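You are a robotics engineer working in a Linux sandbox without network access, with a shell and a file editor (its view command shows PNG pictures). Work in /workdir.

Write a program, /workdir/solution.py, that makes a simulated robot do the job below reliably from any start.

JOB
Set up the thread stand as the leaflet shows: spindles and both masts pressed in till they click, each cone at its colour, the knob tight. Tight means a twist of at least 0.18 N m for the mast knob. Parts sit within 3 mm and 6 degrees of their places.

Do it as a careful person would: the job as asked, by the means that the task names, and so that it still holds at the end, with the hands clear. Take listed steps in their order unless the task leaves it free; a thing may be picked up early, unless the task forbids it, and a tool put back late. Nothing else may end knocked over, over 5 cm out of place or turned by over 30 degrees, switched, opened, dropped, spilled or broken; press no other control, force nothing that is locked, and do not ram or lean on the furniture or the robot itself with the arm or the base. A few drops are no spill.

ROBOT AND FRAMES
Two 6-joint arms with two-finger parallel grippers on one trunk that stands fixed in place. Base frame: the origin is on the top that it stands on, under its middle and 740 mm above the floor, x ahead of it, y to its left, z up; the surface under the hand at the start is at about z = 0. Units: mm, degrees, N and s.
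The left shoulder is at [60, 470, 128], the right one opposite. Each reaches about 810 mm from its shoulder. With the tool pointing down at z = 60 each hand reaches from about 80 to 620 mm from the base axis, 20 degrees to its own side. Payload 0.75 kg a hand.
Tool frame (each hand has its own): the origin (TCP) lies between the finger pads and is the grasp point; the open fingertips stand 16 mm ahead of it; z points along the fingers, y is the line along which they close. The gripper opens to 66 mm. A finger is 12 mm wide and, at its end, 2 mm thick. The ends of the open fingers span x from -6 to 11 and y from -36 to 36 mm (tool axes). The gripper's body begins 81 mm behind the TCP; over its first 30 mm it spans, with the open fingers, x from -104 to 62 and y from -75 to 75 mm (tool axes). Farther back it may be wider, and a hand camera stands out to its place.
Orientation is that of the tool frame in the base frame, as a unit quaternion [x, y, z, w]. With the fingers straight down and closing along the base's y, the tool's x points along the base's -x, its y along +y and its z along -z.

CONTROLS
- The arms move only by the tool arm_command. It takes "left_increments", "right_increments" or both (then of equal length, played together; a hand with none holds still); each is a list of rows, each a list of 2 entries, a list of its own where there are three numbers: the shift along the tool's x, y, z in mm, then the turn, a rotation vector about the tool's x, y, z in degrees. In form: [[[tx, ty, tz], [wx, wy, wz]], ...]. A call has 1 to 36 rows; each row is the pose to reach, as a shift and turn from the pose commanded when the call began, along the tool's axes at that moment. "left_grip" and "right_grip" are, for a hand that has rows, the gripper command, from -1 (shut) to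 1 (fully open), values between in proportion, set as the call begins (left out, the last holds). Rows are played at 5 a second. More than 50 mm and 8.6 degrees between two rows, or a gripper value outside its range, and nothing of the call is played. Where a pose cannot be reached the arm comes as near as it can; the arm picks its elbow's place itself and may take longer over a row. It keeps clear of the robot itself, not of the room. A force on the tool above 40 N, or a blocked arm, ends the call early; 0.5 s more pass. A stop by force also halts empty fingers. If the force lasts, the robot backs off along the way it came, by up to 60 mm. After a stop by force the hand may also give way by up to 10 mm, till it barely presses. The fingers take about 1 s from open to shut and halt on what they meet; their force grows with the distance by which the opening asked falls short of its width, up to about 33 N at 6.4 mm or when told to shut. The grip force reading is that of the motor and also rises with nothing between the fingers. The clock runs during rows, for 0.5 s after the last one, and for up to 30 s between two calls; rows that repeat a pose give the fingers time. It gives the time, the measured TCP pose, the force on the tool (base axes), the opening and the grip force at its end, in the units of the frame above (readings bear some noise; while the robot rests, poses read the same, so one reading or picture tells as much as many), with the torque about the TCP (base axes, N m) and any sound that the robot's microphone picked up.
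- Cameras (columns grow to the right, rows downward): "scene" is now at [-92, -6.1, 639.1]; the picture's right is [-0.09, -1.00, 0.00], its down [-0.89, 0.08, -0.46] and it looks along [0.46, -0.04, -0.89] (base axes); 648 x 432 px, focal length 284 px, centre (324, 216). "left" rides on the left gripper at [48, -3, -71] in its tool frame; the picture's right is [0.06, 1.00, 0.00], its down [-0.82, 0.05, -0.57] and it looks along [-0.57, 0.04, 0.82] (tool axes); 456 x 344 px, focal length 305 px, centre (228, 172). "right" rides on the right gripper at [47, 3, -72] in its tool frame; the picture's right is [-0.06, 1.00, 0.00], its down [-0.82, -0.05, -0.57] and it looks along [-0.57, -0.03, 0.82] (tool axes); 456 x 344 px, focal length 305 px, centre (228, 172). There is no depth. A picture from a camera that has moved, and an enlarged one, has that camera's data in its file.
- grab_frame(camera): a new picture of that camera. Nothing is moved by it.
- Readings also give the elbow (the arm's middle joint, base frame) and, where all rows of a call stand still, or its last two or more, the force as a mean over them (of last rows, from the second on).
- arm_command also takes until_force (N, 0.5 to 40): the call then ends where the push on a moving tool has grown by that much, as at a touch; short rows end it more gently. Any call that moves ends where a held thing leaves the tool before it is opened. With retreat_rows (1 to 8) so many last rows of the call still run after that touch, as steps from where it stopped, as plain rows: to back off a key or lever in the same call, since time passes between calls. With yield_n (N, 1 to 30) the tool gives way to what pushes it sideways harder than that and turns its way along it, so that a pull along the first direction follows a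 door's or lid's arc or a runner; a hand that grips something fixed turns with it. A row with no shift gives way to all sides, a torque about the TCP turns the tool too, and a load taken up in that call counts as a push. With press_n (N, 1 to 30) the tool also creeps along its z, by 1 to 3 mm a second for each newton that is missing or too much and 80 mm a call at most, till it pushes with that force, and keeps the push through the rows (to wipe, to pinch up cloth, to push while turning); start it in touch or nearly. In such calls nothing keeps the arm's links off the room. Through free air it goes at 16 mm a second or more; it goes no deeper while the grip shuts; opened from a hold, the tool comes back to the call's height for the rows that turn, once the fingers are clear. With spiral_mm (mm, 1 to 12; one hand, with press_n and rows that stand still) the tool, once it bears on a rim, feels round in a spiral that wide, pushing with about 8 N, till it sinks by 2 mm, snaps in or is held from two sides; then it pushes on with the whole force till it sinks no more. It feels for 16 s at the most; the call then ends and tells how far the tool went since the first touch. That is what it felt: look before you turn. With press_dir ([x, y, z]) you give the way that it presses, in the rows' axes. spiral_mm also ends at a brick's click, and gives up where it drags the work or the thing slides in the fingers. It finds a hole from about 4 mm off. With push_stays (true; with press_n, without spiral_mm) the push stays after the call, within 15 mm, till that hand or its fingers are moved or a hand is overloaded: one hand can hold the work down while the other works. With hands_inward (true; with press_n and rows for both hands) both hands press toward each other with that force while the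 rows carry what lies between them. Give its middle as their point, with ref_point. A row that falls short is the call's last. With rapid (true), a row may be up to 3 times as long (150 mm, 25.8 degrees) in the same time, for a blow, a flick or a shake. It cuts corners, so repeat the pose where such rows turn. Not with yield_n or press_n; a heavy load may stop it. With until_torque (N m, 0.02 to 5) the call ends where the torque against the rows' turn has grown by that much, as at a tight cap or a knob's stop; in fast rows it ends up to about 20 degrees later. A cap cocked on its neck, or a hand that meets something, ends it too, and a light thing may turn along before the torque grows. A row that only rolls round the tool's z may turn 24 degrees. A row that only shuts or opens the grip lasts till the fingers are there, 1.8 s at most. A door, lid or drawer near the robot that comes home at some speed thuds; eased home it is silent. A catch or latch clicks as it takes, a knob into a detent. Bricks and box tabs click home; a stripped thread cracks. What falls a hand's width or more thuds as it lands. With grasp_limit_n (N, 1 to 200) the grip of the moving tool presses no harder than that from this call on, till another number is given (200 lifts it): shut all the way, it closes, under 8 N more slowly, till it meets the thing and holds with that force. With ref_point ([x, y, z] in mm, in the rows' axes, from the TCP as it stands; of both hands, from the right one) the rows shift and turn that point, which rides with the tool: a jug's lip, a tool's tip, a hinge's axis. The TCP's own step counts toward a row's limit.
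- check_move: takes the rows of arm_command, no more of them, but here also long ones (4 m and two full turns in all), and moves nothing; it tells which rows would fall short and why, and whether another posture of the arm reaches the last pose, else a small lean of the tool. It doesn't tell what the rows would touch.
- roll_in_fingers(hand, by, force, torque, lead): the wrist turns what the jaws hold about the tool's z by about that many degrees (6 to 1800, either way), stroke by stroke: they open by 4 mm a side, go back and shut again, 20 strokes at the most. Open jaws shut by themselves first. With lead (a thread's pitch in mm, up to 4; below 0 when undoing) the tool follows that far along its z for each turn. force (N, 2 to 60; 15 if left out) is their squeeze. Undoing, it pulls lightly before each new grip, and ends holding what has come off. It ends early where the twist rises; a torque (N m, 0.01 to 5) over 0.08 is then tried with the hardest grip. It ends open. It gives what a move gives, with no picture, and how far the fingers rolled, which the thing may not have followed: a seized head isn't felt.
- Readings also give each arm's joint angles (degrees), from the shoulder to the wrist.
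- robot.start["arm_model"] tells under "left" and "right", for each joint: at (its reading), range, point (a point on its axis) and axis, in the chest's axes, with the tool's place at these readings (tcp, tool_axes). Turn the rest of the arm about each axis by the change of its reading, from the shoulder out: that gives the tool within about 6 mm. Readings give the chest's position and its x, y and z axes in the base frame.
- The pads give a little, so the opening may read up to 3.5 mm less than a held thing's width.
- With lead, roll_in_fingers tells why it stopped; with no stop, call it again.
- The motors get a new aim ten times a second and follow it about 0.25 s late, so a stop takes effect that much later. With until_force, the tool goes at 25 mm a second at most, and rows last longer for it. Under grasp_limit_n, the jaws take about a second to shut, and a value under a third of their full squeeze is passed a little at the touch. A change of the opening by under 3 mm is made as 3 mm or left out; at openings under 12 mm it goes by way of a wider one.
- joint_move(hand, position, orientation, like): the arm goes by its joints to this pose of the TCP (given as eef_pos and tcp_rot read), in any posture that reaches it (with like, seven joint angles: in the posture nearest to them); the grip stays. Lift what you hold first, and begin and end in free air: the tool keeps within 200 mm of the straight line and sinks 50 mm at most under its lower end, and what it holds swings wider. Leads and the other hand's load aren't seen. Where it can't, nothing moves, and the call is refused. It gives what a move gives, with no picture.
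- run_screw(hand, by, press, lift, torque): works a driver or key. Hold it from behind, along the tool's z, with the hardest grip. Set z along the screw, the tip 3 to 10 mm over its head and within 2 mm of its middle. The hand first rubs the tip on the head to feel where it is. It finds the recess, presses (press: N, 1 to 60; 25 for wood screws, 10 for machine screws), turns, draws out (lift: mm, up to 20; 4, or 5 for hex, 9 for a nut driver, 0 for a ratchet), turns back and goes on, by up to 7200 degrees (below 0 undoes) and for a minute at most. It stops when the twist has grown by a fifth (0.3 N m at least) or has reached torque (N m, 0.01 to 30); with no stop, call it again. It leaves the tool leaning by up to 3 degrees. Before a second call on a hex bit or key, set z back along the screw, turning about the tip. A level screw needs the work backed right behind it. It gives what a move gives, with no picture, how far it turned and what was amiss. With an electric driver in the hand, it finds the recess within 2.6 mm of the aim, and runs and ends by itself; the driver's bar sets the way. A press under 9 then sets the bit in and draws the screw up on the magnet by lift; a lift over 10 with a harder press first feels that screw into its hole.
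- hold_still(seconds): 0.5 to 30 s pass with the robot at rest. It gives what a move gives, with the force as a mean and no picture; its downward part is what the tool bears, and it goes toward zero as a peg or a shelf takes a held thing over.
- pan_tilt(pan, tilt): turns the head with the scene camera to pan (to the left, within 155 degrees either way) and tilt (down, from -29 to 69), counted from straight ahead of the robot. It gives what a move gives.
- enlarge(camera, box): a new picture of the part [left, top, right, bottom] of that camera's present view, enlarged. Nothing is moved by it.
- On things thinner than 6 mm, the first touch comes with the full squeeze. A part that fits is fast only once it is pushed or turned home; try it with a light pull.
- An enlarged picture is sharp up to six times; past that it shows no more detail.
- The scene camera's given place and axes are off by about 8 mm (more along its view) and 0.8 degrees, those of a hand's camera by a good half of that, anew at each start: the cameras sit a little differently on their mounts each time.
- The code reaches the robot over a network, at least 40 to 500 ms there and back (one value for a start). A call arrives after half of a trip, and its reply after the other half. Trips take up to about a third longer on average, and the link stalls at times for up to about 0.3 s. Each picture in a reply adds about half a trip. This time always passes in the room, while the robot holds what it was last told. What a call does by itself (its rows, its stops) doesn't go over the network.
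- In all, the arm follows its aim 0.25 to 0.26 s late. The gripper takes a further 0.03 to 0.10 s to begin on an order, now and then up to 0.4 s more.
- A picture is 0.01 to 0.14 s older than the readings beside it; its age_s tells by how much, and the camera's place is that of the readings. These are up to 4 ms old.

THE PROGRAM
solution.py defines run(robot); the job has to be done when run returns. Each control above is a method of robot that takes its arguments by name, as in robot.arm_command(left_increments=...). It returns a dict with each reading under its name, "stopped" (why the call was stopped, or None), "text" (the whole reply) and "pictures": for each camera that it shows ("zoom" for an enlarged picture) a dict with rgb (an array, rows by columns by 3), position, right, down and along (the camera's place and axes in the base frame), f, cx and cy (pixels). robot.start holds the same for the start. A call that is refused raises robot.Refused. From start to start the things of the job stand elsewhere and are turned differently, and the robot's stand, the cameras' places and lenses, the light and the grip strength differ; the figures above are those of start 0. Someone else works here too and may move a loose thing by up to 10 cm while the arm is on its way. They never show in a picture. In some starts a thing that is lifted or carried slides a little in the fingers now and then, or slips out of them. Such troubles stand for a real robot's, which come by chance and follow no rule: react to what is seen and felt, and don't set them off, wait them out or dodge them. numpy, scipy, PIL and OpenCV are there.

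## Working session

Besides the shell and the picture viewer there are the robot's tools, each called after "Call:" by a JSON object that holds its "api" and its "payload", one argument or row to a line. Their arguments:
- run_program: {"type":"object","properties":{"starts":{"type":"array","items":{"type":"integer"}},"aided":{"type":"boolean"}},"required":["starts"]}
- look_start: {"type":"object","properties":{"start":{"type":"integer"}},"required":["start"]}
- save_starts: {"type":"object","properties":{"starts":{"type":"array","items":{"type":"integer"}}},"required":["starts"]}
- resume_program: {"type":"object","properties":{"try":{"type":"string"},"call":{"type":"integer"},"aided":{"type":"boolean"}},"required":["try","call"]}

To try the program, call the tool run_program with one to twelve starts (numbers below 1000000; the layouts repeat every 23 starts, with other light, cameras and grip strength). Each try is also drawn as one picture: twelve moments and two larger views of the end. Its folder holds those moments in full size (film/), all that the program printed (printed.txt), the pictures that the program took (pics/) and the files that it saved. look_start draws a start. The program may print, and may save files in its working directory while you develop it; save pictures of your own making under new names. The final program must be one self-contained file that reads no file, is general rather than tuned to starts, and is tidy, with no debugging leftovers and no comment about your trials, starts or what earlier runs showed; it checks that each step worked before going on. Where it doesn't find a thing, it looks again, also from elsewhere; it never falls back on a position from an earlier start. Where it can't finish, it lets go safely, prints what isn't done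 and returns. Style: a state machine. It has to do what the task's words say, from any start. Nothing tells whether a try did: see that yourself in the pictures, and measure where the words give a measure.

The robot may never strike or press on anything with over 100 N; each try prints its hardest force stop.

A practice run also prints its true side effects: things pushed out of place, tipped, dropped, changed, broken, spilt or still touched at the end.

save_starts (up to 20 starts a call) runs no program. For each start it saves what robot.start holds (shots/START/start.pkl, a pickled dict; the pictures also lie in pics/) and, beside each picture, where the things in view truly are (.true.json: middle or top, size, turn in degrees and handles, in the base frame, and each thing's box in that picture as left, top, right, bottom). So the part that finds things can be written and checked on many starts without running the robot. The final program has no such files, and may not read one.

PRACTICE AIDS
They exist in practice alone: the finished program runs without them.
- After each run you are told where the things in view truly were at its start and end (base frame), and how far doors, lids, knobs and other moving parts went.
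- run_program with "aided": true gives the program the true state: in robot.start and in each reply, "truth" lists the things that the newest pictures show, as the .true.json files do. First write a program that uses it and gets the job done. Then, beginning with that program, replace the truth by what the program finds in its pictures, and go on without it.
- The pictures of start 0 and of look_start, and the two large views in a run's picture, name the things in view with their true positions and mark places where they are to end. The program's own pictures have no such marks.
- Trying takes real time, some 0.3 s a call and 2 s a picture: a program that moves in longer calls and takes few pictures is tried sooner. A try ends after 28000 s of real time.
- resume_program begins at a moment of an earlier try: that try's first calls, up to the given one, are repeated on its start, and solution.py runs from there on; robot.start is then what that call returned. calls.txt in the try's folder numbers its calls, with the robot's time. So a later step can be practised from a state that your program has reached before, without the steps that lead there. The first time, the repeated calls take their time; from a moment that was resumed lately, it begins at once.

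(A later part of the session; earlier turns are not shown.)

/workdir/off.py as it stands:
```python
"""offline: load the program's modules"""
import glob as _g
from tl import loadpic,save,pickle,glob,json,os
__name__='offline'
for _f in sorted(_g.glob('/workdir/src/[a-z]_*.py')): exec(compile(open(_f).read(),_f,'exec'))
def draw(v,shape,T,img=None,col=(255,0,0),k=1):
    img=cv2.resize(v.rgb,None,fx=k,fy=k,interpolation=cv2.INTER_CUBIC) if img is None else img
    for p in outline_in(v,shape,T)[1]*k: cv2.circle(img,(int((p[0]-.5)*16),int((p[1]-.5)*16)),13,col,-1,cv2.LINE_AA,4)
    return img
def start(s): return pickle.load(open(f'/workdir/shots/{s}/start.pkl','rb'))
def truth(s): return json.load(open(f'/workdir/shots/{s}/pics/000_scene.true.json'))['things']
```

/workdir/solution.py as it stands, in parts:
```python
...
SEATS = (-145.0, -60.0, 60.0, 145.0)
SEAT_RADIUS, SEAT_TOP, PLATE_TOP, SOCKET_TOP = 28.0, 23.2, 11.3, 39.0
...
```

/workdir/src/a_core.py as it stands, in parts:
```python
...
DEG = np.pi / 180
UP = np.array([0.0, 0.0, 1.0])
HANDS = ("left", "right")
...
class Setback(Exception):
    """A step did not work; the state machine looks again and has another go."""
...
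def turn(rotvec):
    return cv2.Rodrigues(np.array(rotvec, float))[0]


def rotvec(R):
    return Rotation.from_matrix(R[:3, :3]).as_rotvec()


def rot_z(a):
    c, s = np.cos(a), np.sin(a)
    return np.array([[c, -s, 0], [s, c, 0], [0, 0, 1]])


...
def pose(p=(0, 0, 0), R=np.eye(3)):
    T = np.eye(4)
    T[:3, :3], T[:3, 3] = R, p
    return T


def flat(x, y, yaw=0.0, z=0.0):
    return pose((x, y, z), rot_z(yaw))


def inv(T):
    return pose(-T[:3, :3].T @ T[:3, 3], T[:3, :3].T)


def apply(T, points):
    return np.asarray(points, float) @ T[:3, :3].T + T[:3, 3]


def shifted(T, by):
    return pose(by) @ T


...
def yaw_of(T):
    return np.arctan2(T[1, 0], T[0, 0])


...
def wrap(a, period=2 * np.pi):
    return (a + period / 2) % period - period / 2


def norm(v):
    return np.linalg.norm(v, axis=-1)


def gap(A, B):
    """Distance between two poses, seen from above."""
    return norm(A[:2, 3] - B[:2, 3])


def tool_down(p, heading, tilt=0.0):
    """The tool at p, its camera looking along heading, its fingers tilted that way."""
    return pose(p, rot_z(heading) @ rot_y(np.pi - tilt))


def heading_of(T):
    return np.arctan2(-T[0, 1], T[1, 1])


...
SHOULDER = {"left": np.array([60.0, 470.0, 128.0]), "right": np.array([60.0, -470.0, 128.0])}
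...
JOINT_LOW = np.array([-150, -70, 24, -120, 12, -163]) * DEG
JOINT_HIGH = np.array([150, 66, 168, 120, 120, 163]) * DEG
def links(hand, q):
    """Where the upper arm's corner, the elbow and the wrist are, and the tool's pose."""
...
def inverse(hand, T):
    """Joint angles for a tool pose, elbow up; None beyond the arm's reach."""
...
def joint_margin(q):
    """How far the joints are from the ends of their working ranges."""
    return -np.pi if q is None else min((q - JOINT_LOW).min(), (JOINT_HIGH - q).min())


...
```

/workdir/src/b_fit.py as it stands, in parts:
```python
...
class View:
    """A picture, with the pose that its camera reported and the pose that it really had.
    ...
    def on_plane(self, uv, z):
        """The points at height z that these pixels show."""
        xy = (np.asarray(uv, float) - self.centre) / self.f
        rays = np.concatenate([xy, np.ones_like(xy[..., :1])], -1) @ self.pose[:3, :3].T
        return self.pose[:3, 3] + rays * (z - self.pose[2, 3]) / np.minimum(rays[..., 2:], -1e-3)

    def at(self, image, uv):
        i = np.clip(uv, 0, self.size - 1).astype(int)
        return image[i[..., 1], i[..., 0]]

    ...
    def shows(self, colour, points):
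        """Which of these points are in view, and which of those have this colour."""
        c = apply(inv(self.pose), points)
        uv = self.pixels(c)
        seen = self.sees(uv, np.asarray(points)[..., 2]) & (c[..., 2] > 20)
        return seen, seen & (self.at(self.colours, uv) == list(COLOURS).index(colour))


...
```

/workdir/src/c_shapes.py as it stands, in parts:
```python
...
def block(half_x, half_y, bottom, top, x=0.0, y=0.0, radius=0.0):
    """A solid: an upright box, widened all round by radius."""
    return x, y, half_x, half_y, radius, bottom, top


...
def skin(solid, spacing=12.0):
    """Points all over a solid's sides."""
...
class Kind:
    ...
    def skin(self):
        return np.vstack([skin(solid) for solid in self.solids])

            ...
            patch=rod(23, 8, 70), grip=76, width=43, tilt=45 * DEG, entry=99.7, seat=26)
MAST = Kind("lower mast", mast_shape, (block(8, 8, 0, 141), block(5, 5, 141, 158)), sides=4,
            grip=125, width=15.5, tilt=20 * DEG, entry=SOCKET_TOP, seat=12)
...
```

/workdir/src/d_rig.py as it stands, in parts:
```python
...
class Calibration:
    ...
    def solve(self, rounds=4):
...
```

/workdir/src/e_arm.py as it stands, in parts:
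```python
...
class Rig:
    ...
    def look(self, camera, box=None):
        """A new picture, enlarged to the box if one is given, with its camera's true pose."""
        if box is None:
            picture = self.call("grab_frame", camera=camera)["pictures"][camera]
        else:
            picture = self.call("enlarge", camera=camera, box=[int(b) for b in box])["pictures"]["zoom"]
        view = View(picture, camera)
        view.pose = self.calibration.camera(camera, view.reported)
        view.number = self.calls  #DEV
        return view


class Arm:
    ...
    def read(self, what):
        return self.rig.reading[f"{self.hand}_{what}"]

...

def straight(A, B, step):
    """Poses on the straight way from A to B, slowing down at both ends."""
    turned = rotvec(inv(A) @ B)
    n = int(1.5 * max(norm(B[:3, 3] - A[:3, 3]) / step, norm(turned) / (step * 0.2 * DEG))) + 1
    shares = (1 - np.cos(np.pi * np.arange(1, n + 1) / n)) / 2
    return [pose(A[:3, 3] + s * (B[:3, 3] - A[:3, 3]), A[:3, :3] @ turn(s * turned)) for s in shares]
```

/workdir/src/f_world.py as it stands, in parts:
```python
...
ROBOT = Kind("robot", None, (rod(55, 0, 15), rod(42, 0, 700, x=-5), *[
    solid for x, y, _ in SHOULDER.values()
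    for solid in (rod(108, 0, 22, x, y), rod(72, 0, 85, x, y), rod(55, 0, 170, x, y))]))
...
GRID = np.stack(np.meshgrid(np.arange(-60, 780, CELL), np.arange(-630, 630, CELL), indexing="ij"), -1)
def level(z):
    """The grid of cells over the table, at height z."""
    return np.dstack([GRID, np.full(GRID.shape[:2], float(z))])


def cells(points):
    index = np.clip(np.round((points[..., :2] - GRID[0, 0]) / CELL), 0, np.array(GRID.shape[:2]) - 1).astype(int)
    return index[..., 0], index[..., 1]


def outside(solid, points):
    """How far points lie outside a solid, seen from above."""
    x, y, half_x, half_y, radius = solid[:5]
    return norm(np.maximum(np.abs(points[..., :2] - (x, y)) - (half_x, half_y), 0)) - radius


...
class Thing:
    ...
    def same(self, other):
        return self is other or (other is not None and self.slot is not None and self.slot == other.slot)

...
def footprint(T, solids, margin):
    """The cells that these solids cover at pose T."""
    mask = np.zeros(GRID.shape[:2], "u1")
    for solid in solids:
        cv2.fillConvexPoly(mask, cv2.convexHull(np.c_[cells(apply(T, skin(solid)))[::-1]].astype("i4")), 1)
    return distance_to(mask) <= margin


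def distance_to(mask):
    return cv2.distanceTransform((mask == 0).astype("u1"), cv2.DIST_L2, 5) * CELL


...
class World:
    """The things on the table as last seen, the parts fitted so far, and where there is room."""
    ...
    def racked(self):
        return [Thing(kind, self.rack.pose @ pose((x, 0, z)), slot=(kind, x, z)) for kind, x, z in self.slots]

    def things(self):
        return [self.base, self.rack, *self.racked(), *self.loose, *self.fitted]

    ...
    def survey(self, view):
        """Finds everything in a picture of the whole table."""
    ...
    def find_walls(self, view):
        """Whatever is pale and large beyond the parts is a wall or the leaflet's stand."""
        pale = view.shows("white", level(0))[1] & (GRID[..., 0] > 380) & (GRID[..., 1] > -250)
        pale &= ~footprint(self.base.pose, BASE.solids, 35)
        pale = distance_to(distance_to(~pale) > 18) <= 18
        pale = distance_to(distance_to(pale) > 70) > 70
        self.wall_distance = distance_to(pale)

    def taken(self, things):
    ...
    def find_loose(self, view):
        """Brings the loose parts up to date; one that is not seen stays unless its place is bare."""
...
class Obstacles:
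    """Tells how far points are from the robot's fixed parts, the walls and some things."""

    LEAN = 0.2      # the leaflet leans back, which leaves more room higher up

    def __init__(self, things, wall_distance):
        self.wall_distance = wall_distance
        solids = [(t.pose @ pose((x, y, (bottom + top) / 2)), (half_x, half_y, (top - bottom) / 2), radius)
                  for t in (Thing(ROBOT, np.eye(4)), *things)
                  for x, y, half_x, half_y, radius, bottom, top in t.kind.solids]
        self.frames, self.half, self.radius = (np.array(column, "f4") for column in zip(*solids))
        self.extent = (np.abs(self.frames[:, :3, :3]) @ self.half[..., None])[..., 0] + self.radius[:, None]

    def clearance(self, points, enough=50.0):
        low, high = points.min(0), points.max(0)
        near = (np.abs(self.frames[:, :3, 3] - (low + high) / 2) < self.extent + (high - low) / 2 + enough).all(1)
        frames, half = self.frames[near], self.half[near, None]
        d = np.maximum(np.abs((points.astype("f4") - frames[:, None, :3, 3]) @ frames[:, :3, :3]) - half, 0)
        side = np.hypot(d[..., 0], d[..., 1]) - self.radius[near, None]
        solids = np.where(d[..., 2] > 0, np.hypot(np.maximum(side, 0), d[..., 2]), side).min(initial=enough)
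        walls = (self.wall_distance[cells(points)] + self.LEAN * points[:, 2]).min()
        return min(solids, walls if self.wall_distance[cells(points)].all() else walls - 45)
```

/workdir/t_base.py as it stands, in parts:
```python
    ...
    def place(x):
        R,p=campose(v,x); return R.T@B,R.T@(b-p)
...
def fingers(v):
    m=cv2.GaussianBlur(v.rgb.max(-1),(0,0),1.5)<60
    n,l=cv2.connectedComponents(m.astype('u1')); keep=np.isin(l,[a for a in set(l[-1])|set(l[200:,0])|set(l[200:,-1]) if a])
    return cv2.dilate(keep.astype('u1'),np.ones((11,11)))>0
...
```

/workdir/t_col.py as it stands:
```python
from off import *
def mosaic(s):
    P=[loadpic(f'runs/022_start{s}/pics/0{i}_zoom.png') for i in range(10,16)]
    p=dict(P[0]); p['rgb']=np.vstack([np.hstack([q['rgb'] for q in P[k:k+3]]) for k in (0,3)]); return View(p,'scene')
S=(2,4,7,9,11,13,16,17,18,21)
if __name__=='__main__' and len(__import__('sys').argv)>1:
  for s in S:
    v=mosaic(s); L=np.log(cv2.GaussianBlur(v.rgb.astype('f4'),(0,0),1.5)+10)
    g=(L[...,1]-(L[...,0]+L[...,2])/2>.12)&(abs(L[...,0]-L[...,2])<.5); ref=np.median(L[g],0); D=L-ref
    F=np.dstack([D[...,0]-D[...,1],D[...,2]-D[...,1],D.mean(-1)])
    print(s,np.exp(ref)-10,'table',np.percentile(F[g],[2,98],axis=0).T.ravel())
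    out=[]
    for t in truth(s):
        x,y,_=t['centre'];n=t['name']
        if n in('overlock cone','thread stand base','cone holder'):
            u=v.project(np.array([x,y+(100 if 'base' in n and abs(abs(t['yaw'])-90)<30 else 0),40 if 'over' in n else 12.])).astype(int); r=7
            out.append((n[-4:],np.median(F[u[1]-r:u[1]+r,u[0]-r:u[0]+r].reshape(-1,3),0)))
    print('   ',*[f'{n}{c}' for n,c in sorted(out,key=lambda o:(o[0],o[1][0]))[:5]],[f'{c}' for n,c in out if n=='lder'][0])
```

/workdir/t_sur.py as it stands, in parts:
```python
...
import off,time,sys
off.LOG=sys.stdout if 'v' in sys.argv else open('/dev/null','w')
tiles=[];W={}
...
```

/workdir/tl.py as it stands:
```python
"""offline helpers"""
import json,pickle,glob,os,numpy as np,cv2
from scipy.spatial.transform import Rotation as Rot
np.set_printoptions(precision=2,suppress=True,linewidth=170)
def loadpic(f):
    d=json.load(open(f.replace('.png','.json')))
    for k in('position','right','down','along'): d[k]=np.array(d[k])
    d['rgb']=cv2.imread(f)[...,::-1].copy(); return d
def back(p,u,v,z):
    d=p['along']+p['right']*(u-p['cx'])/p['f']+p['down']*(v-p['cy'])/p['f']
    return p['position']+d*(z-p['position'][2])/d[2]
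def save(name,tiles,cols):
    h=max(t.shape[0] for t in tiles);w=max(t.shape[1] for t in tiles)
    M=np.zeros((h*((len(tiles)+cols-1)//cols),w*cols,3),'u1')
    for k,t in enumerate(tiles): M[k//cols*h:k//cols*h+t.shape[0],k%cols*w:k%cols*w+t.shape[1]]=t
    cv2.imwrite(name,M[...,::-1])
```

View /workdir/view/m.png

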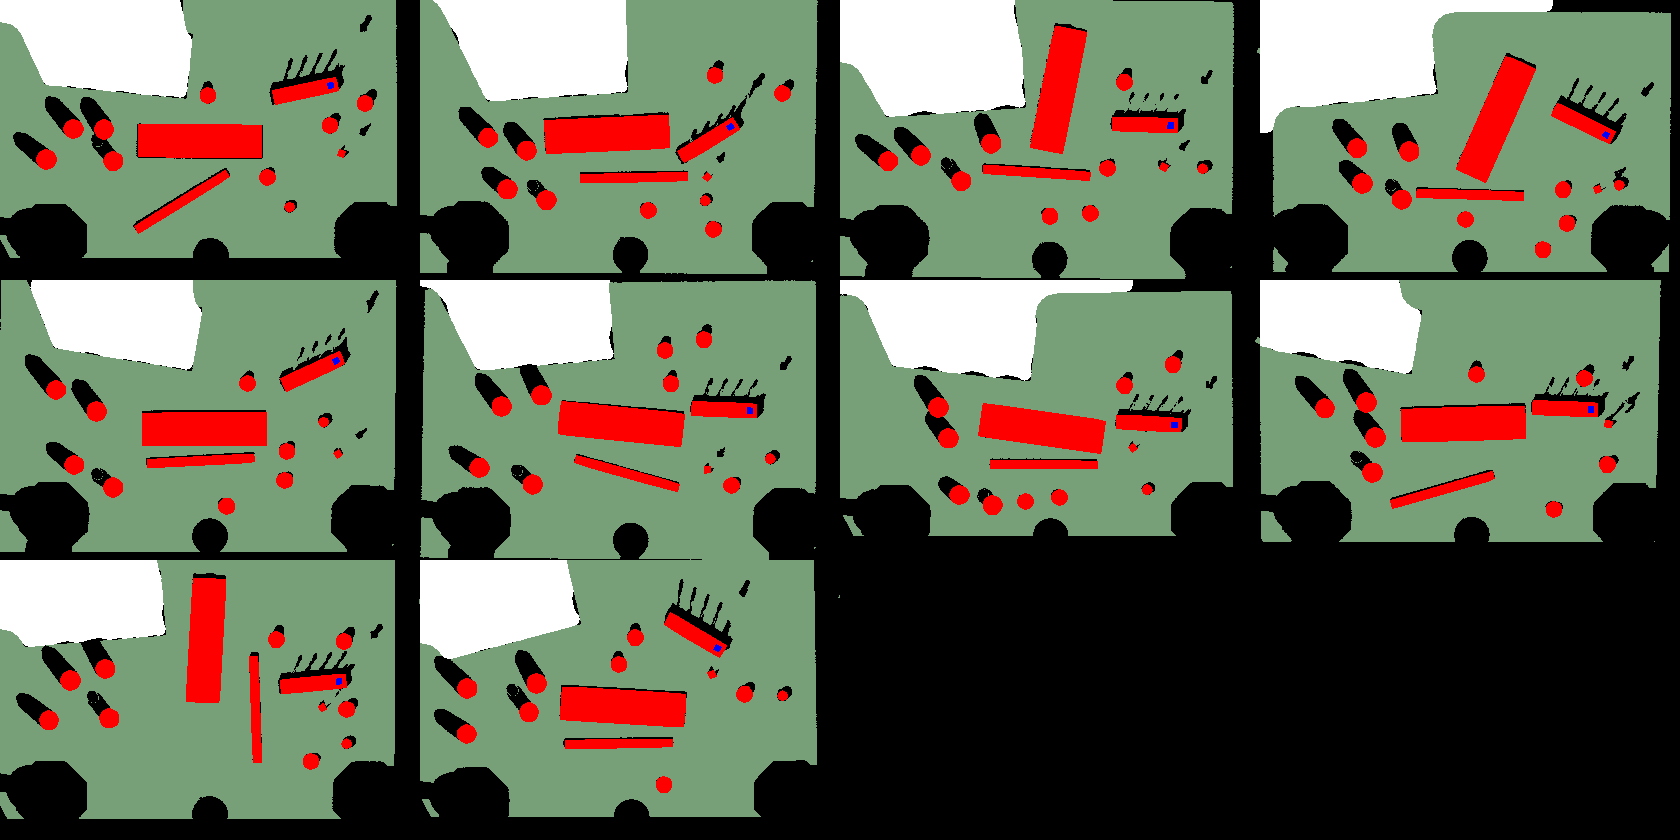

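```bash
cd /workdir && python3 - <<'EOF'
from t_col import *
v=mosaic(7);px=lambda u,w:np.array([u/.6+330,w/.6+20])
a,b=v.on_plane(px(120,196),0),v.on_plane(px(347,184),0);print(a,b,norm(a-b))
for z in (200,240,280,300): c,d=v.on_plane(px(62,11),z),v.on_plane(px(339,1),z);print(z,c-a,d-b,norm(c-d))
s=open('src/f_world.py').read()
s=s.replace('''        self.wall_distance = distance_to(pale)
''','''        self.wall_distance = distance_to(np.maximum.accumulate(pale, 0))
''')
s=s[:s.index("        walls = (self.wall_distance")]+'''        return min(solids, self.wall_distance[cells(points - points[:, 2:] * (self.LEAN, 0, 0))].min() - 3)
'''
s=s.replace("    LEAN = 0.2      # the leaflet leans back, which leaves more room higher up","    LEAN = 0.15     # the leaflet leans back, which leaves more room higher up")
open('src/f_world.py','w').write(s)
EOF
cat > src/g_plan.py <<'EOF'


# ---------------------------------------------------------------- planning hand moves

PAD = np.array([2.5, 0.0, 9.0])     # where the fingers hold a thing, in the tool's frame
TIPS = np.array([3.0, 0.0, 16.0])   # where the shut fingers end
WALL_Y = 505.0                      # a wall stands close behind the left shoulder
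PARK = {"left": tool_down((330, 440, 300), -10 * DEG), "right": tool_down((300, -450, 290), 10 * DEG)}
HEADINGS = np.arange(24) * 15 * DEG
TILTS = np.array([0, 10, 20, -15, 30, -30, 40, -40, 50]) * DEG


def finger_points(opening, side, back=-78.0):
    """Points all over a finger, from its tip to so far behind the TCP."""
    points = []
    for z in np.linspace(16, back, int((16 - back) / 12) + 1):
        s = (16 - z) / 94
        for x, y in itertools.product(np.linspace(-2 - 26 * s, 9.5 + 18 * s, 2 + int(4 * s)),
                                      np.linspace(-1.5 + 7 * s, 1.5 + 40 * s, 2 + int(2.9 * s))):
            points.append((x, side * (opening / 2 + y), z))
    return np.array(points)


@functools.cache
def hand_points(opening):
    """Points all over the hand: fingers, rail, wrist, camera and the housing opposite it."""
    rail = [block(half, 56, -120, -78) for half in (24, 12)]
    housing = [block(41, half, -145, -85, x=-65) for half in (24, 12)]
    body = [*rail, *housing, rod(34, -200, -120), block(20, 14, -95, -62, x=44)]
    return np.vstack([finger_points(opening, -1), finger_points(opening, 1), *map(skin, body)])


def clearance(hand, T, opening, obstacles, load=None):
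    """How near the arm comes to anything with its tool at T; far below zero if it cannot be there."""
    q = inverse(hand, T)
    if joint_margin(q) < 0:
        return -100.0
    corner, elbow, wrist, _ = links(hand, q)
    if corner[1] > WALL_Y:
        return -100.0
    points = apply(T, hand_points(round(opening)))
    if load is not None:
        points = np.vstack([points, apply(T, load)])
    forearm = obstacles.clearance(np.linspace(elbow, wrist, 10), 90) - 38
    return min(obstacles.clearance(points), forearm, 3 * points[:, 2].min() + 4)


def strain(hand, T):
    """A cost for joints near the ends of their ranges."""
    q = inverse(hand, T)
    room = np.minimum(q - JOINT_LOW, JOINT_HIGH - q) / DEG
    return float(np.sum(np.maximum(1 - room / (20, 10, 30, 40, 20, 50), 0) ** 2 * (1, 1, 3, 1, 1, 1)))


def find_route(hand, A, B, opening, obstacles, load=None, margin=16.0):
    """Poses to pass through from A to B that keep clear of everything; a load stays upright."""
    ends = [(T, clearance(hand, T, opening, obstacles, load)) for T in (A, B)]

    def needed(T):
        return min(margin, *[start - 1.5 + 0.15 * norm(T[:3, 3] - end[:3, 3]) for end, start in ends])

    def passable(P, Q):
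        poses = between(P, Q, np.linspace(0, 1, int(effort(P, Q) / 16) + 2))
        joints = [inverse(hand, T) for T in poses]
        if any(q is None for q in joints) or np.abs(np.diff(joints, axis=0)).max() > 25 * DEG:
            return False
        order = np.argsort(np.arange(len(poses)) * 0.618 % 1)[::-1]
        return all(clearance(hand, poses[i], opening, obstacles, load) >= needed(poses[i]) for i in order)

    def ways_up(T):
        ways = [shifted(T, UP * rise) for rise in (20, 45, 80, 130, 190)]
        return [T] + list(itertools.takewhile(lambda P: passable(T, P), ways))

    if passable(A, B):
        return [B]
    starts, goals = ways_up(A), ways_up(B)
    for P, Q in sorted(itertools.product(starts, goals), key=lambda ends: ends[0][2, 3] + ends[1][2, 3]):
        if (abs(P[2, 3] - Q[2, 3]) < 60 or P is starts[-1] or Q is goals[-1]) and passable(P, Q):
            return [P, Q, B]
    random = np.random.default_rng(0)
    trees = [[[A, P] for P in starts[-2:]], [[B, Q] for Q in goals[-2:]]]
    for attempt in range(400):
        middle = between(A, B, [random.uniform()])[0]
        scatter = min(40 + 2 * attempt, 160)
        R = rot_z(random.uniform(-np.pi, np.pi) * min(0.2 + attempt / 40, 1)) @ middle[:3, :3]
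        if load is None and attempt % 2:
            R = tool_down((0, 0, 0), heading_of(pose(R=R)))[:3, :3]
        via = pose([*(middle[:2, 3] + random.normal(0, scatter, 2)), random.uniform(150, 370)], R)
        if clearance(hand, via, opening, obstacles, load) < margin:
            continue
        joined = []
        for tree in trees:
            nearest = sorted(tree, key=lambda way: length(way + [via]))[:4]
            joined.append(next((way for way in nearest if passable(way[-1], via)), None))
            if joined[-1]:
                tree.append(joined[-1] + [via])
        if all(joined):
            return joined[0][1:] + [via] + joined[1][::-1]
    raise Setback(f"the {hand} hand found no clear way")


def length(poses):
    return sum(effort(P, Q) for P, Q in zip(poses, poses[1:]))


def holding(kind, spin, tilt):
    """The tool's pose in a part's frame when it holds the part."""
    T = tool_down((0, 0, 0), spin, tilt)
    return shifted(T, UP * kind.grip - apply(T, PAD * (kind is not KNOB, 1, 1)))


def wide_for(kind):
    return min(kind.width + 20, 62)


def backed(T, by):
    """The tool drawn back along its own axis."""
    return T @ pose((0, 0, -by))


def stand_off(kind):
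    """How far the hand stays back from a part to look at it."""
    return kind.height - kind.grip + 32


def best_spin(hand, kind, P, tilt, rise, obstacles, extra=None):
    """The best way round to hold a part at P, open, back off and be higher by rise; (cost, spin)."""
    best = (np.inf, None)
    if norm(P[:2, 3] - SHOULDER[hand][:2]) > 605 + 200 * abs(np.sin(tilt)):
        return best
    for spin in np.arange(kind.sides) * 2 * np.pi / kind.sides if kind.sides else HEADINGS:
        T = P @ holding(kind, spin, tilt)
        poses = [T, backed(T, stand_off(kind)), shifted(T, UP * rise)]
        if min(joint_margin(inverse(hand, S)) for S in poses) < 2 * DEG:
            continue
        cost = max(strain(hand, S) for S in poses) + (extra(T) if extra else 0)
        if cost < best[0]:
            room = min(clearance(hand, S, wide_for(kind), obstacles) for S in poses)
            cost += max(1 - room / 20, 0) ** 2 * 3 if room > 4 else np.inf
            best = min(best, (cost, spin), key=lambda b: b[0])
    return best


@dataclass
class Carry:
    """One hand takes a thing and sets it down at goal: on the stand at seat, else on the table."""

    thing: Thing
    goal: np.ndarray
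    seat: float
    hand: str
    tilt: float
    pick_spin: float
    place_spin: float
    cost: float

    def rise_at_pick(self):
        return 35 if self.thing.slot else 20

    def rise_at_goal(self):
        return 20 if self.seat is None else self.thing.kind.entry - self.thing.kind.seat + 7


def plan_carry(thing, goal, seat, at_pick, at_goal, hands=HANDS):
    """The best way for one hand to carry a thing to goal, given the obstacles at either end."""
    kind, best = thing.kind, None
    for tilt, hand in itertools.product(TILTS[np.abs(TILTS) <= kind.tilt + 1e-6], hands):
        carry = Carry(thing, goal, seat, hand, tilt, 0, 0, (tilt / (30 * DEG)) ** 2)
        if best and best.cost < carry.cost:
            continue
        cost, carry.place_spin = best_spin(hand, kind, goal, tilt, carry.rise_at_goal(), at_goal)
        if cost < np.inf:
            roll = inverse(hand, goal @ holding(kind, carry.place_spin, tilt))[5]
            more, carry.pick_spin = best_spin(hand, kind, thing.pose, tilt, carry.rise_at_pick(), at_pick,
                                              lambda T: 0.05 * abs(inverse(hand, T)[5] - roll))
            carry.cost += cost + more
            if carry.cost < (best.cost if best else np.inf):
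                best = carry
    return best


def plan_press(point, obstacles):
    """The best hand and tool pose to press straight down on a point with shut fingers."""
    options = []
    for hand, tilt, heading in itertools.product(HANDS, TILTS[:3], HEADINGS):
        T = tool_down((0, 0, 0), heading, tilt)
        T = shifted(T, point - apply(T, TIPS))
        above = shifted(T, UP * 14)
        if joint_margin(inverse(hand, above)) > 2 * DEG and joint_margin(inverse(hand, T)) > 2 * DEG:
            out = T[:2, 3] - SHOULDER[hand][:2]
            askew = abs(wrap(heading - np.arctan2(out[1], out[0])))
            options.append((strain(hand, above) + (tilt / (20 * DEG)) ** 2 + 0.2 * askew, hand, T))
    for _, hand, T in sorted(options, key=lambda option: option[0]):
        if clearance(hand, shifted(T, UP * 8), 0, obstacles) > 7:
            return hand, T
    raise Setback("no hand can press there")


def plan_looks(hand, targets, obstacles, count, margin):
    """Tool poses, as unlike each other as may be, from which the hand's camera sees the targets."""
    random, options = np.random.default_rng(1), []
    for _ in range(400):
        T = tool_down((0, 0, 0), random.uniform(-np.pi, np.pi), random.uniform(-20, 35) * DEG)
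        sight = np.array([48, 0, -71]) + np.array([-0.42, 0, 0.91]) * random.uniform(210, 330)
        T = shifted(T, targets[random.integers(len(targets))] - apply(T, sight))
        q = inverse(hand, T)
        if joint_margin(q) > 10 * DEG and abs(q[5]) < 125 * DEG and clearance(hand, T, 66, obstacles) > margin:
            options.append((q, T))
    if not options:
        return []
    joints = np.array([q for q, _ in options]) * (2, 1, 1, 1, 1, 0.5)
    chosen = [norm(joints - joints.mean(0)).argmin()]
    while len(chosen) < min(count, len(options)):
        chosen.append(np.min([norm(joints - joints[i]) for i in chosen], 0).argmax())
    return [options[i][1] for i in chosen[:1] + sorted(chosen[1:], key=lambda i: joints[i, 5])]


# ---------------------------------------------------------------- planning the job

ORDER = (SPINDLE, HOLDER, CONE, MAST, EXTENSION, BAR, KNOB)


def seats_for(kind):
    return list(SEATS.values()) if kind in ORDER[:3] else [0.0]


def seated(kind, base, seat):
    return base @ pose((seat, 0, kind.seat))


def obstacles_when(world, thing, base):
    """The obstacles there will be when it is this part's turn, with the base at this pose."""
    turn_of = ORDER.index(thing.kind)
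    fitted = [Thing(kind, seated(kind, base, seat)) for kind in ORDER[:turn_of] for seat in seats_for(kind)]
    waiting = [t for t in world.racked() + world.loose if ORDER.index(t.kind) >= turn_of and not t.same(thing)]
    return fitted + [Thing(BASE, base), world.rack], waiting


def can_be_fitted(world, thing, at, base, ignoring=()):
    """Whether one hand will be able to take a part from at straight to its place."""
    stand, waiting = obstacles_when(world, thing, base)
    seats = [SEATS[thing.colour]] if thing.kind is CONE else seats_for(thing.kind)
    seat = min(seats, key=lambda x: norm(apply(base, (x, 0, 0)) - at[:3, 3]))
    obstacles = Obstacles(stand + [t for t in waiting if t not in ignoring], world.wall_distance)
    carry = plan_carry(Thing(thing.kind, at), seated(thing.kind, base, seat), seat, obstacles, obstacles)
    return carry is not None and carry.cost < 5


def spots_for(world, thing, keep_out):
    """Poses on the bare table with room for a part all round."""
    blocked = ~(world.bare | footprint(thing.pose, thing.kind.solids, 30))
    blocked = distance_to(distance_to(~blocked) > 5) <= 5
    blocked |= keep_out | (world.wall_distance < 40) | (GRID[..., 0] < 10) | (np.abs(GRID[..., 1]) > 540)
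    for other in [Thing(ROBOT, np.eye(4))] + world.things():
        if not other.same(thing):
            blocked |= footprint(other.pose, other.kind.solids, 8)
    room = distance_to(blocked)
    _, _, half_x, half_y, radius = thing.kind.solids[0][:5]
    points = GRID[::5, ::5].reshape(-1, 2)
    spine = np.linspace(-half_x, half_x, 21)[:, None] if thing.kind is BAR else np.zeros((1, 1))
    for yaw in np.arange(0, 180, 15) * DEG if thing.kind.sides else (0.0,):
        spare = room[cells(points[:, None] + spine * rot_z(yaw)[:2, 0])].min(1) - 1.3 * half_y - radius
        for point, extra in zip(points[spare > 10], spare[spare > 10]):
            yield flat(*point, yaw), extra


def plan_set_aside(world, thing, base, keep_out):
    """A carry to a spot on the table from which the part can be fitted when its turn comes."""
    seat = SEATS[thing.colour] if thing.kind is CONE else 0.0
    stand = Thing(BASE, base)
    takers = [hand for hand in HANDS if norm(apply(base, (seat, 0, 0))[:2] - SHOULDER[hand][:2]) < 590] or HANDS
    givers = [hand for hand in HANDS if norm(thing.pose[:2, 3] - SHOULDER[hand][:2]) < 660] or HANDS

    def cost(spot):
        T, spare = spot
        reach = {hand: norm(T[:2, 3] - SHOULDER[hand][:2]) for hand in HANDS}
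        far = sum(min(max(reach[hand] - 500, 280 - reach[hand], 0) for hand in hands) for hands in (givers, takers))
        return (far / 40 + max(35 - spare, 0) / 12 + gap(T, thing.pose) / 400
                + max(elbow_room(thing.kind) + 15 - distance_from_row(stand.pose, T), 0) / 8)

    obstacles, tried, fallback = world.obstacles(thing), [], None
    for T, _ in sorted(spots_for(world, thing, keep_out), key=cost):
        if len(tried) < 40 and all(gap(T, S) + 100 * abs(wrap(yaw_of(T) - yaw_of(S), np.pi)) > 35 for S in tried):
            tried.append(T)
            carry = plan_carry(thing, T, None, obstacles, obstacles)
            if carry and carry.cost < 5:
                if can_be_fitted(world, thing, T, base):
                    return carry
                fallback = fallback or carry
    return fallback


def distance_from_row(base, T):
    return outside(block(145, 0, 0, 0), apply(inv(base), T[:3, 3]))


def elbow_room(kind):
    """How far a loose part has to be from the row of seats for the hand to get at it."""
    return {BAR: 100, KNOB: 90, CONE: 85}.get(kind, 75)


# ---------------------------------------------------------------- planning where the base goes

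GYRATION = 170.0    # how the base's friction resists turning, against sliding


def pulled(base, seat, to, steps):
    """The poses that the base passes through when the seat at one end is pulled straight to a point."""
    poses = [base]
    step = (to - apply(base, (seat, 0, 0))[:2]) / steps
    for _ in range(steps):
        lever = poses[-1][:2, 1] * seat / GYRATION
        slide = np.linalg.solve(np.eye(2) + np.outer(lever, lever), step)
        poses.append(flat(*(poses[-1][:2, 3] + slide), yaw_of(poses[-1]) + lever @ slide / GYRATION))
    return poses


@dataclass
class Pull:
    """A hand grips an end seat of the base, its fingers one behind the other, and slides it."""

    hand: str
    grip: np.ndarray    # the tool's pose in the base's frame
    poses: list         # the base's poses on the way


def plan_pull(base, seat, to, obstacles):
    way = to - apply(base, (seat, 0, 0))[:2]
    poses = pulled(base, seat, to, int(norm(way) / 12) + 1)
    if min(obstacles.fixed.clearance(apply(B, skin(BASE.solids[0]))) for B in poses[1:]) < obstacles.gap:
        return None
    options = []
    for hand, side, tilt in itertools.product(HANDS, (-1, 1), (0, 15 * DEG)):
        T = tool_down((0, 0, 0), np.arctan2(way[1], way[0]) + side * np.pi / 2 - yaw_of(poses[len(poses) // 2]), tilt)
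        grip = shifted(T, (seat, 0, SEAT_TOP + 1.5) - apply(T, PAD))
        tools = [backed(poses[0] @ grip, 45), poses[0] @ grip, poses[-1] @ grip, backed(poses[-1] @ grip, 30)]
        if min(joint_margin(inverse(hand, S)) for S in tools) > 6 * DEG:
            options.append((max(strain(hand, S) for S in tools) + 4 * tilt, hand, grip))
    for _, hand, grip in sorted(options, key=lambda option: option[0]):
        if min(clearance(hand, B @ grip, 66, obstacles.tall) for B in poses[::-2] + poses[:1]) > 8:
            return Pull(hand, grip, poses)
    return None


def workable(base, slack=0.0):
    """Whether the right hand can turn the knob and reach every seat with the base here."""
    reach = norm(apply(base, [(x, 0, 0) for x in (0, -145, 145)])[:, :2] - SHOULDER["right"][:2])
    return reach[0] < 452 + slack and reach[1:].max() < 582 + slack


def plan_pulls(base, goal, obstacles):
    """Pulls at the two ends in turn that bring the base near goal; None if they don't."""
    pulls = []
    for _ in range(6):
        errors = {seat: apply(goal, (seat, 0, 0))[:2] - apply(base, (seat, 0, 0))[:2] for seat in (-145.0, 145.0)}
        if max(map(norm, errors.values())) < 25 and workable(base, 6):
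            return pulls
        for seat in sorted(errors, key=lambda x: -norm(errors[x])):
            way = errors[seat] * min(1, 130 / (abs(errors[seat] @ base[:2, 1]) + 1), 200 / (norm(errors[seat]) + 1))
            start = apply(base, (seat, 0, 0))[:2]
            pull = norm(way) > 8 and (plan_pull(base, seat, start + way, obstacles) or (
                norm(way) > 60 and plan_pull(base, seat, start + way / 2, obstacles)))
            if pull:
                pulls.append(pull)
                base = pull.poses[-1]
                break
        else:
            return None
    return None


class Move:
    """A plan to bring the base to goal: the pulls, and the loose parts that are in the way."""

    def __init__(self, world, goal):
        self.goal, self.cost = goal, np.inf
        self.fixed = Obstacles([world.rack], world.wall_distance)
        self.tall = Obstacles([world.rack, *world.racked()], world.wall_distance)
        self.gap = min(14, self.fixed.clearance(apply(world.base.pose, skin(BASE.solids[0]))) - 2)
        self.pulls = plan_pulls(world.base.pose, goal, self)
        if self.pulls is None:
            return
        self.poses = [B for pull in self.pulls for B in pull.poses[1:]]
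        self.end = self.poses[-1] if self.poses else world.base.pose
        self.in_the_way = [t for t in world.loose if self.is_hindered_by(t, world)]
        self.cost = (sum(0.4 + length(pull.poses) / 400 for pull in self.pulls) + len(self.in_the_way)
                     + working_cost(self.end[None])[0])

    def is_hindered_by(self, thing, world):
        if not self.pulls:
            return False
        points = apply(thing.pose, skin(thing.kind.solids[0]))
        nearest = [outside(BASE.solids[0], apply(inv(B), points)).min() for B in [world.base.pose] + self.poses]
        if min(nearest[1:]) < min(15, nearest[0] - 2) or distance_from_row(self.end, thing.pose) < elbow_room(thing.kind):
            return True
        alone = Obstacles([thing], world.wall_distance)
        return thing.kind.height > 50 and any(
            clearance(pull.hand, B @ pull.grip, 66, alone) < 8 for pull in self.pulls for B in pull.poses[::2])

    def swept(self):
        return np.any([footprint(B, BASE.solids[:1], 12) for B in self.poses], 0)


def working_cost(bases):
    """For each pose of the base, a cost for the long reaches and hand-overs that it needs."""
    seats = bases[:, None, :2, 3] + np.array(list(SEATS.values()))[:, None] * bases[:, None, :2, 0]
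    left, right = (norm(seats - SHOULDER[hand][:2]) for hand in HANDS)
    near_pole = np.maximum(170 - norm(seats).min(1), 0) / 50
    return np.clip((left - 540) / 110, 0, 1).sum(1) * 0.7 + (np.maximum(right - 530, 0) / 70).sum(1) + near_pole


def plan_move(world):
    """The cheapest Move to a pose where the arms can do the whole job."""
    now = world.base.pose
    goals = np.array([flat(*(SHOULDER["right"][:2] + reach * rot_z(bearing)[:2, 0]), yaw_of(now) + turned)
                      for reach in (448, 430, 410) for bearing in np.arange(40, 82, 2) * DEG
                      for turned in np.arange(-70, 71, 5) * DEG])
    goals = goals[[workable(goal) for goal in goals]]

    def nearest(thing):
        points = apply(thing.pose, skin(thing.kind.solids[0], 20.0))
        return outside(BASE.solids[0], (points - goals[:, None, :3, 3]) @ goals[:, :3, :3]).min(1)
    ends = np.array([(-145, 0, 0, 1), (145, 0, 0, 1)]).T
    costs = working_cost(goals) + norm(((goals - now) @ ends).transpose(0, 2, 1)).sum(1) / 250
    costs += sum(nearest(thing) < 20 for thing in world.loose)
    costs[(nearest(world.rack) < 20) | (nearest(Thing(ROBOT, np.eye(4))) < 20)] = np.inf
    moves = []
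    for i in np.argsort(costs)[:np.isfinite(costs).sum()]:
        move = Move(world, goals[i])
        moves += [move] if move.pulls is not None else []
        if len(moves) == 40:
            break
    if not moves:
        raise Setback("there is no way to slide the base within reach")
    return min(moves, key=lambda move: move.cost)
EOF
python3 - <<'EOF'
s=open('/workdir/src/e_arm.py').read()
s=s[:s.index('def straight')].rstrip()+'\n'
open('/workdir/src/e_arm.py','w').write(s)
s=open('/workdir/src/a_core.py').read()
s=s.replace('''def tool_down(''','''def effort(A, B):
    """The length of a move, with a degree of turn counted as 4 mm."""
    cosine = np.clip((np.sum(A[:3, :3] * B[:3, :3]) - 1) / 2, -1, 1)
    return max(norm(A[:3, 3] - B[:3, 3]), 4 * np.arccos(cosine) / DEG)


def between(A, B, shares):
    turned = rotvec(inv(A) @ B)
    return [pose(A[:3, 3] + s * (B[:3, 3] - A[:3, 3]), A[:3, :3] @ turn(s * turned)) for s in shares]


def straight(A, B, step):
    """Poses on the straight way from A to B, slowing down at both ends."""
    n = int(1.5 * effort(A, B) / step) + 1
    return between(A, B, (1 - np.cos(np.pi * np.arange(1, n + 1) / n)) / 2)


def tool_down(''')
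open('/workdir/src/a_core.py','w').write(s)
EOF
cat > t_plan.py <<'EOF'
from t_col import *
import off,time,sys
off.LOG=open('/dev/null','w')
def world_of(s):
    if s in S: v=mosaic(s)
    else: v=View(start(s)['pictures']['scene'],'scene'); v=View({**start(s)['pictures']['scene'],'rgb':cv2.resize(v.rgb,None,fx=3,fy=3,interpolation=cv2.INTER_CUBIC),'f':v.f*3,'cx':972,'cy':648},'scene')
    w=World()
    try: w.survey(v)
    except Setback as e: print(e)
    tr=truth(s);P=lambda t:flat(*t['centre'][:2],t['yaw']*DEG)
    by=lambda n:[t for t in tr if t['name'].endswith(n)]
    w.base=Thing(BASE,P(by('base')[0])@pose((0,3.5,0)),'white'); w.rack=Thing(RACK,P(by('lower mast')[0])@pose((-77,0,0)),'wood'); w.slots=list(RACK_SLOTS)
    old=w.loose;cols=list(SEATS);w.loose=[t for t in old if t.kind is KNOB]
    for k in (HOLDER,BAR,EXTENSION): w.loose+=[Thing(k,P(t),'black') for t in by(k.name)]
    cones=by('overlock cone')
    for t in old:
        if t.kind is CONE and cones:
            c=min(cones,key=lambda c:gap(P(c),t.pose));cones.remove(c);cols.remove(t.colour);w.loose.append(Thing(CONE,P(c),t.colour))
    w.loose+=[Thing(CONE,P(c),k) for c,k in zip(cones,cols)]
    if s not in S:
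        w.wall_distance=np.maximum(w.wall_distance,0)
    return w
def picture(w,move=None,extra=()):
    img=np.dstack([w.bare*120,w.bare*160,w.bare*120]).astype('u1');img[w.wall_distance==0]=(255,255,255)
    if move and move.poses: img[move.swept()]=(200,200,120); img[footprint(move.end,BASE.solids,0)]=(0,120,255)
    for th in w.things():
        m=footprint(th.pose,th.kind.solids,0)
        if th.kind is BASE: m=m&(distance_to(~m)<5)
        img[m]=(255,0,0) if move and th in move.in_the_way else (40,40,40)
    for k,T in extra: img[footprint(T,k.solids,0)]=(255,0,255)
    return np.ascontiguousarray(img[::-1,::-1][30:,15:-15])
if __name__=='__main__':
    if not os.path.exists('worlds.pkl'):
        W={}
        for s in range(23):
            w=world_of(s);W[s]=(w.bare,w.wall_distance,[(t.kind.name,t.pose,t.colour) for t in [w.base,w.rack]+w.loose])
        pickle.dump(W,open('worlds.pkl','wb'))
def load(s):
    bare,wall,th=pickle.load(open('worlds.pkl','rb'))[s];K={k.name:k for k in ORDER+(BASE,RACK)};w=World();w.bare,w.wall_distance=bare,wall
    th=[Thing(K[n],T,c) for n,T,c in th];w.base,w.rack,w.loose,w.slots=th[0],th[1],th[2:],list(RACK_SLOTS);return w
if __name__=='__main__':
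    tiles=[]
    for s in range(23):
        w=load(s);t=time.time();extra=[]
        try: m=plan_move(w)
        except Setback as e: print(s,e);tiles.append(picture(w));continue
        t1=time.time()-t;img_things=[(t,t.pose) for t in w.loose];txt=''
        for th in m.in_the_way:
            c=plan_set_aside(w,th,m.end,m.swept())
            if c: th.pose=c.goal;extra.append((th.kind,c.goal));txt+=f' {th}:{c.hand[0]}{c.cost:.1f}'+('' if can_be_fitted(w,th,c.goal,m.end) else '(relay)')
            else: txt+=f' {th}:NONE'
        for th,T in img_things: th.pose=T
        print(s,'%.1fs %.1fs'%(t1,time.time()-t-t1),'cost %.1f'%m.cost,[(p.hand[0],int(gap(p.poses[0]@p.grip,p.poses[-1]@p.grip))) for p in m.pulls],txt)
        img=picture(w,m,extra);cv2.putText(img,str(s),(4,20),0,.7,(255,0,0),2);tiles.append(cv2.resize(img,None,fx=.8,fy=.8,interpolation=cv2.INTER_AREA))
    save('view/m.png',tiles,5)
EOF
python3 t_plan.py
```

```text
[429.43 490.29   0.  ] [459.07  73.18   0.  ] 418.1636942022608
200 [256.13  83.38 200.  ] [259.61  12.36 200.  ] 489.2512401373966
240 [186.84  31.84 240.  ] [187.34   4.69 240.  ] 445.28348096980307
280 [117.56 -19.7  280.  ] [115.08  -2.98 280.  ] 401.31572180220957
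300 [ 82.92 -45.46 300.  ] [ 78.95  -6.81 300.  ] 379.33184221841276
the base was not foundTraceback (most recent call last):
  File "/workdir/t_plan.py", line 36, in <module>
    w=world_of(s);W[s]=(w.bare,w.wall_distance,[(t.kind.name,t.pose,t.colour) for t in [w.base,w.rack]+w.loose])
  File "/workdir/t_plan.py", line 21, in world_of
    w.wall_distance=np.maximum(w.wall_distance,0)
                    ~~~~~~~~~~^^^^^^^^^^^^^^^^^^^
TypeError: '>=' not supported between instances of 'NoneType' and 'int'
```

```bash
cd /workdir && sed -i 's/LEAN = 0.15 /LEAN = 0.4  /' src/f_world.py && python3 - <<'EOF'
s=open('t_plan.py').read()
s=s.replace('''    try: w.survey(v)
    except Setback as e: print(e)
''','')
s=s.replace('''    old=w.loose;''','''    w.bare=v.shows('table',level(0))[1];w.find_walls(v);w.find_loose(v)
    if s not in S: w.bare|=(GRID[...,0]>380)&(GRID[...,0]<730)&(GRID[...,1]<0)&(GRID[...,1]>-540)&v.shows('black',level(0))[1]
    old=w.loose;''')
open('t_plan.py','w').write(s)
EOF
python3 t_plan.py
```

```text
0 1.5s 0.0s cost 3.1 [('l', 37), ('r', 42)] 
1 2.8s 0.4s cost 3.9 [('l', 175), ('r', 77)]  guide bar:r1.1
2 2.6s 0.0s cost 3.1 [('l', 158)] 
3 1.6s 0.9s cost 3.2 [('l', 131)]  cone holder:r0.0
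4 there is no way to slide the base within reach
5 3.2s 0.0s cost 3.3 [('r', 142), ('l', 82)] 
6 2.7s 1.0s cost 3.5 [('l', 157)]  cone holder:r0.0
7 3.7s 1.5s cost 5.8 [('l', 198), ('r', 90), ('r', 33)]  cone holder:r0.0 guide bar:l1.2
8 2.4s 0.2s cost 3.4 [('l', 174)]  guide bar:r2.1
9 2.8s 0.2s cost 3.6 [('r', 120)]  guide bar:r1.2
10 2.8s 0.2s cost 3.9 [('r', 129), ('r', 143), ('l', 96)]  guide bar:r1.1
11 2.0s 0.6s cost 4.2 [('r', 163)]  knob:r0.2
12 2.3s 0.2s cost 3.2 [('l', 132)]  guide bar:r1.1
13 3.0s 0.6s cost 3.6 [('r', 135), ('r', 151)]  guide bar:r1.1
14 2.6s 1.2s cost 4.6 [('r', 198)]  cone holder:r0.0 guide bar:r1.1
15 2.9s 0.2s cost 3.8 [('r', 134), ('r', 129)]  guide bar:r1.1
16 2.2s 0.3s cost 3.6 [('r', 165)]  guide bar:r1.2
17 4.2s 0.4s cost 4.0 [('r', 128), ('r', 127), ('l', 102)]  guide bar:r1.5
18 3.6s 0.3s cost 4.2 [('l', 198), ('r', 108)]  guide bar:r2.6
19 3.1s 0.5s cost 4.0 [('l', 198), ('r', 129)]  guide bar:l1.2
20 2.8s 0.2s cost 3.8 [('l', 146), ('l', 93)]  guide bar:r1.2
21 2.1s 0.0s cost 2.9 [('r', 145)] 
22 2.9s 0.9s cost 3.9 [('r', 186)]  mast extension:r0.0
```

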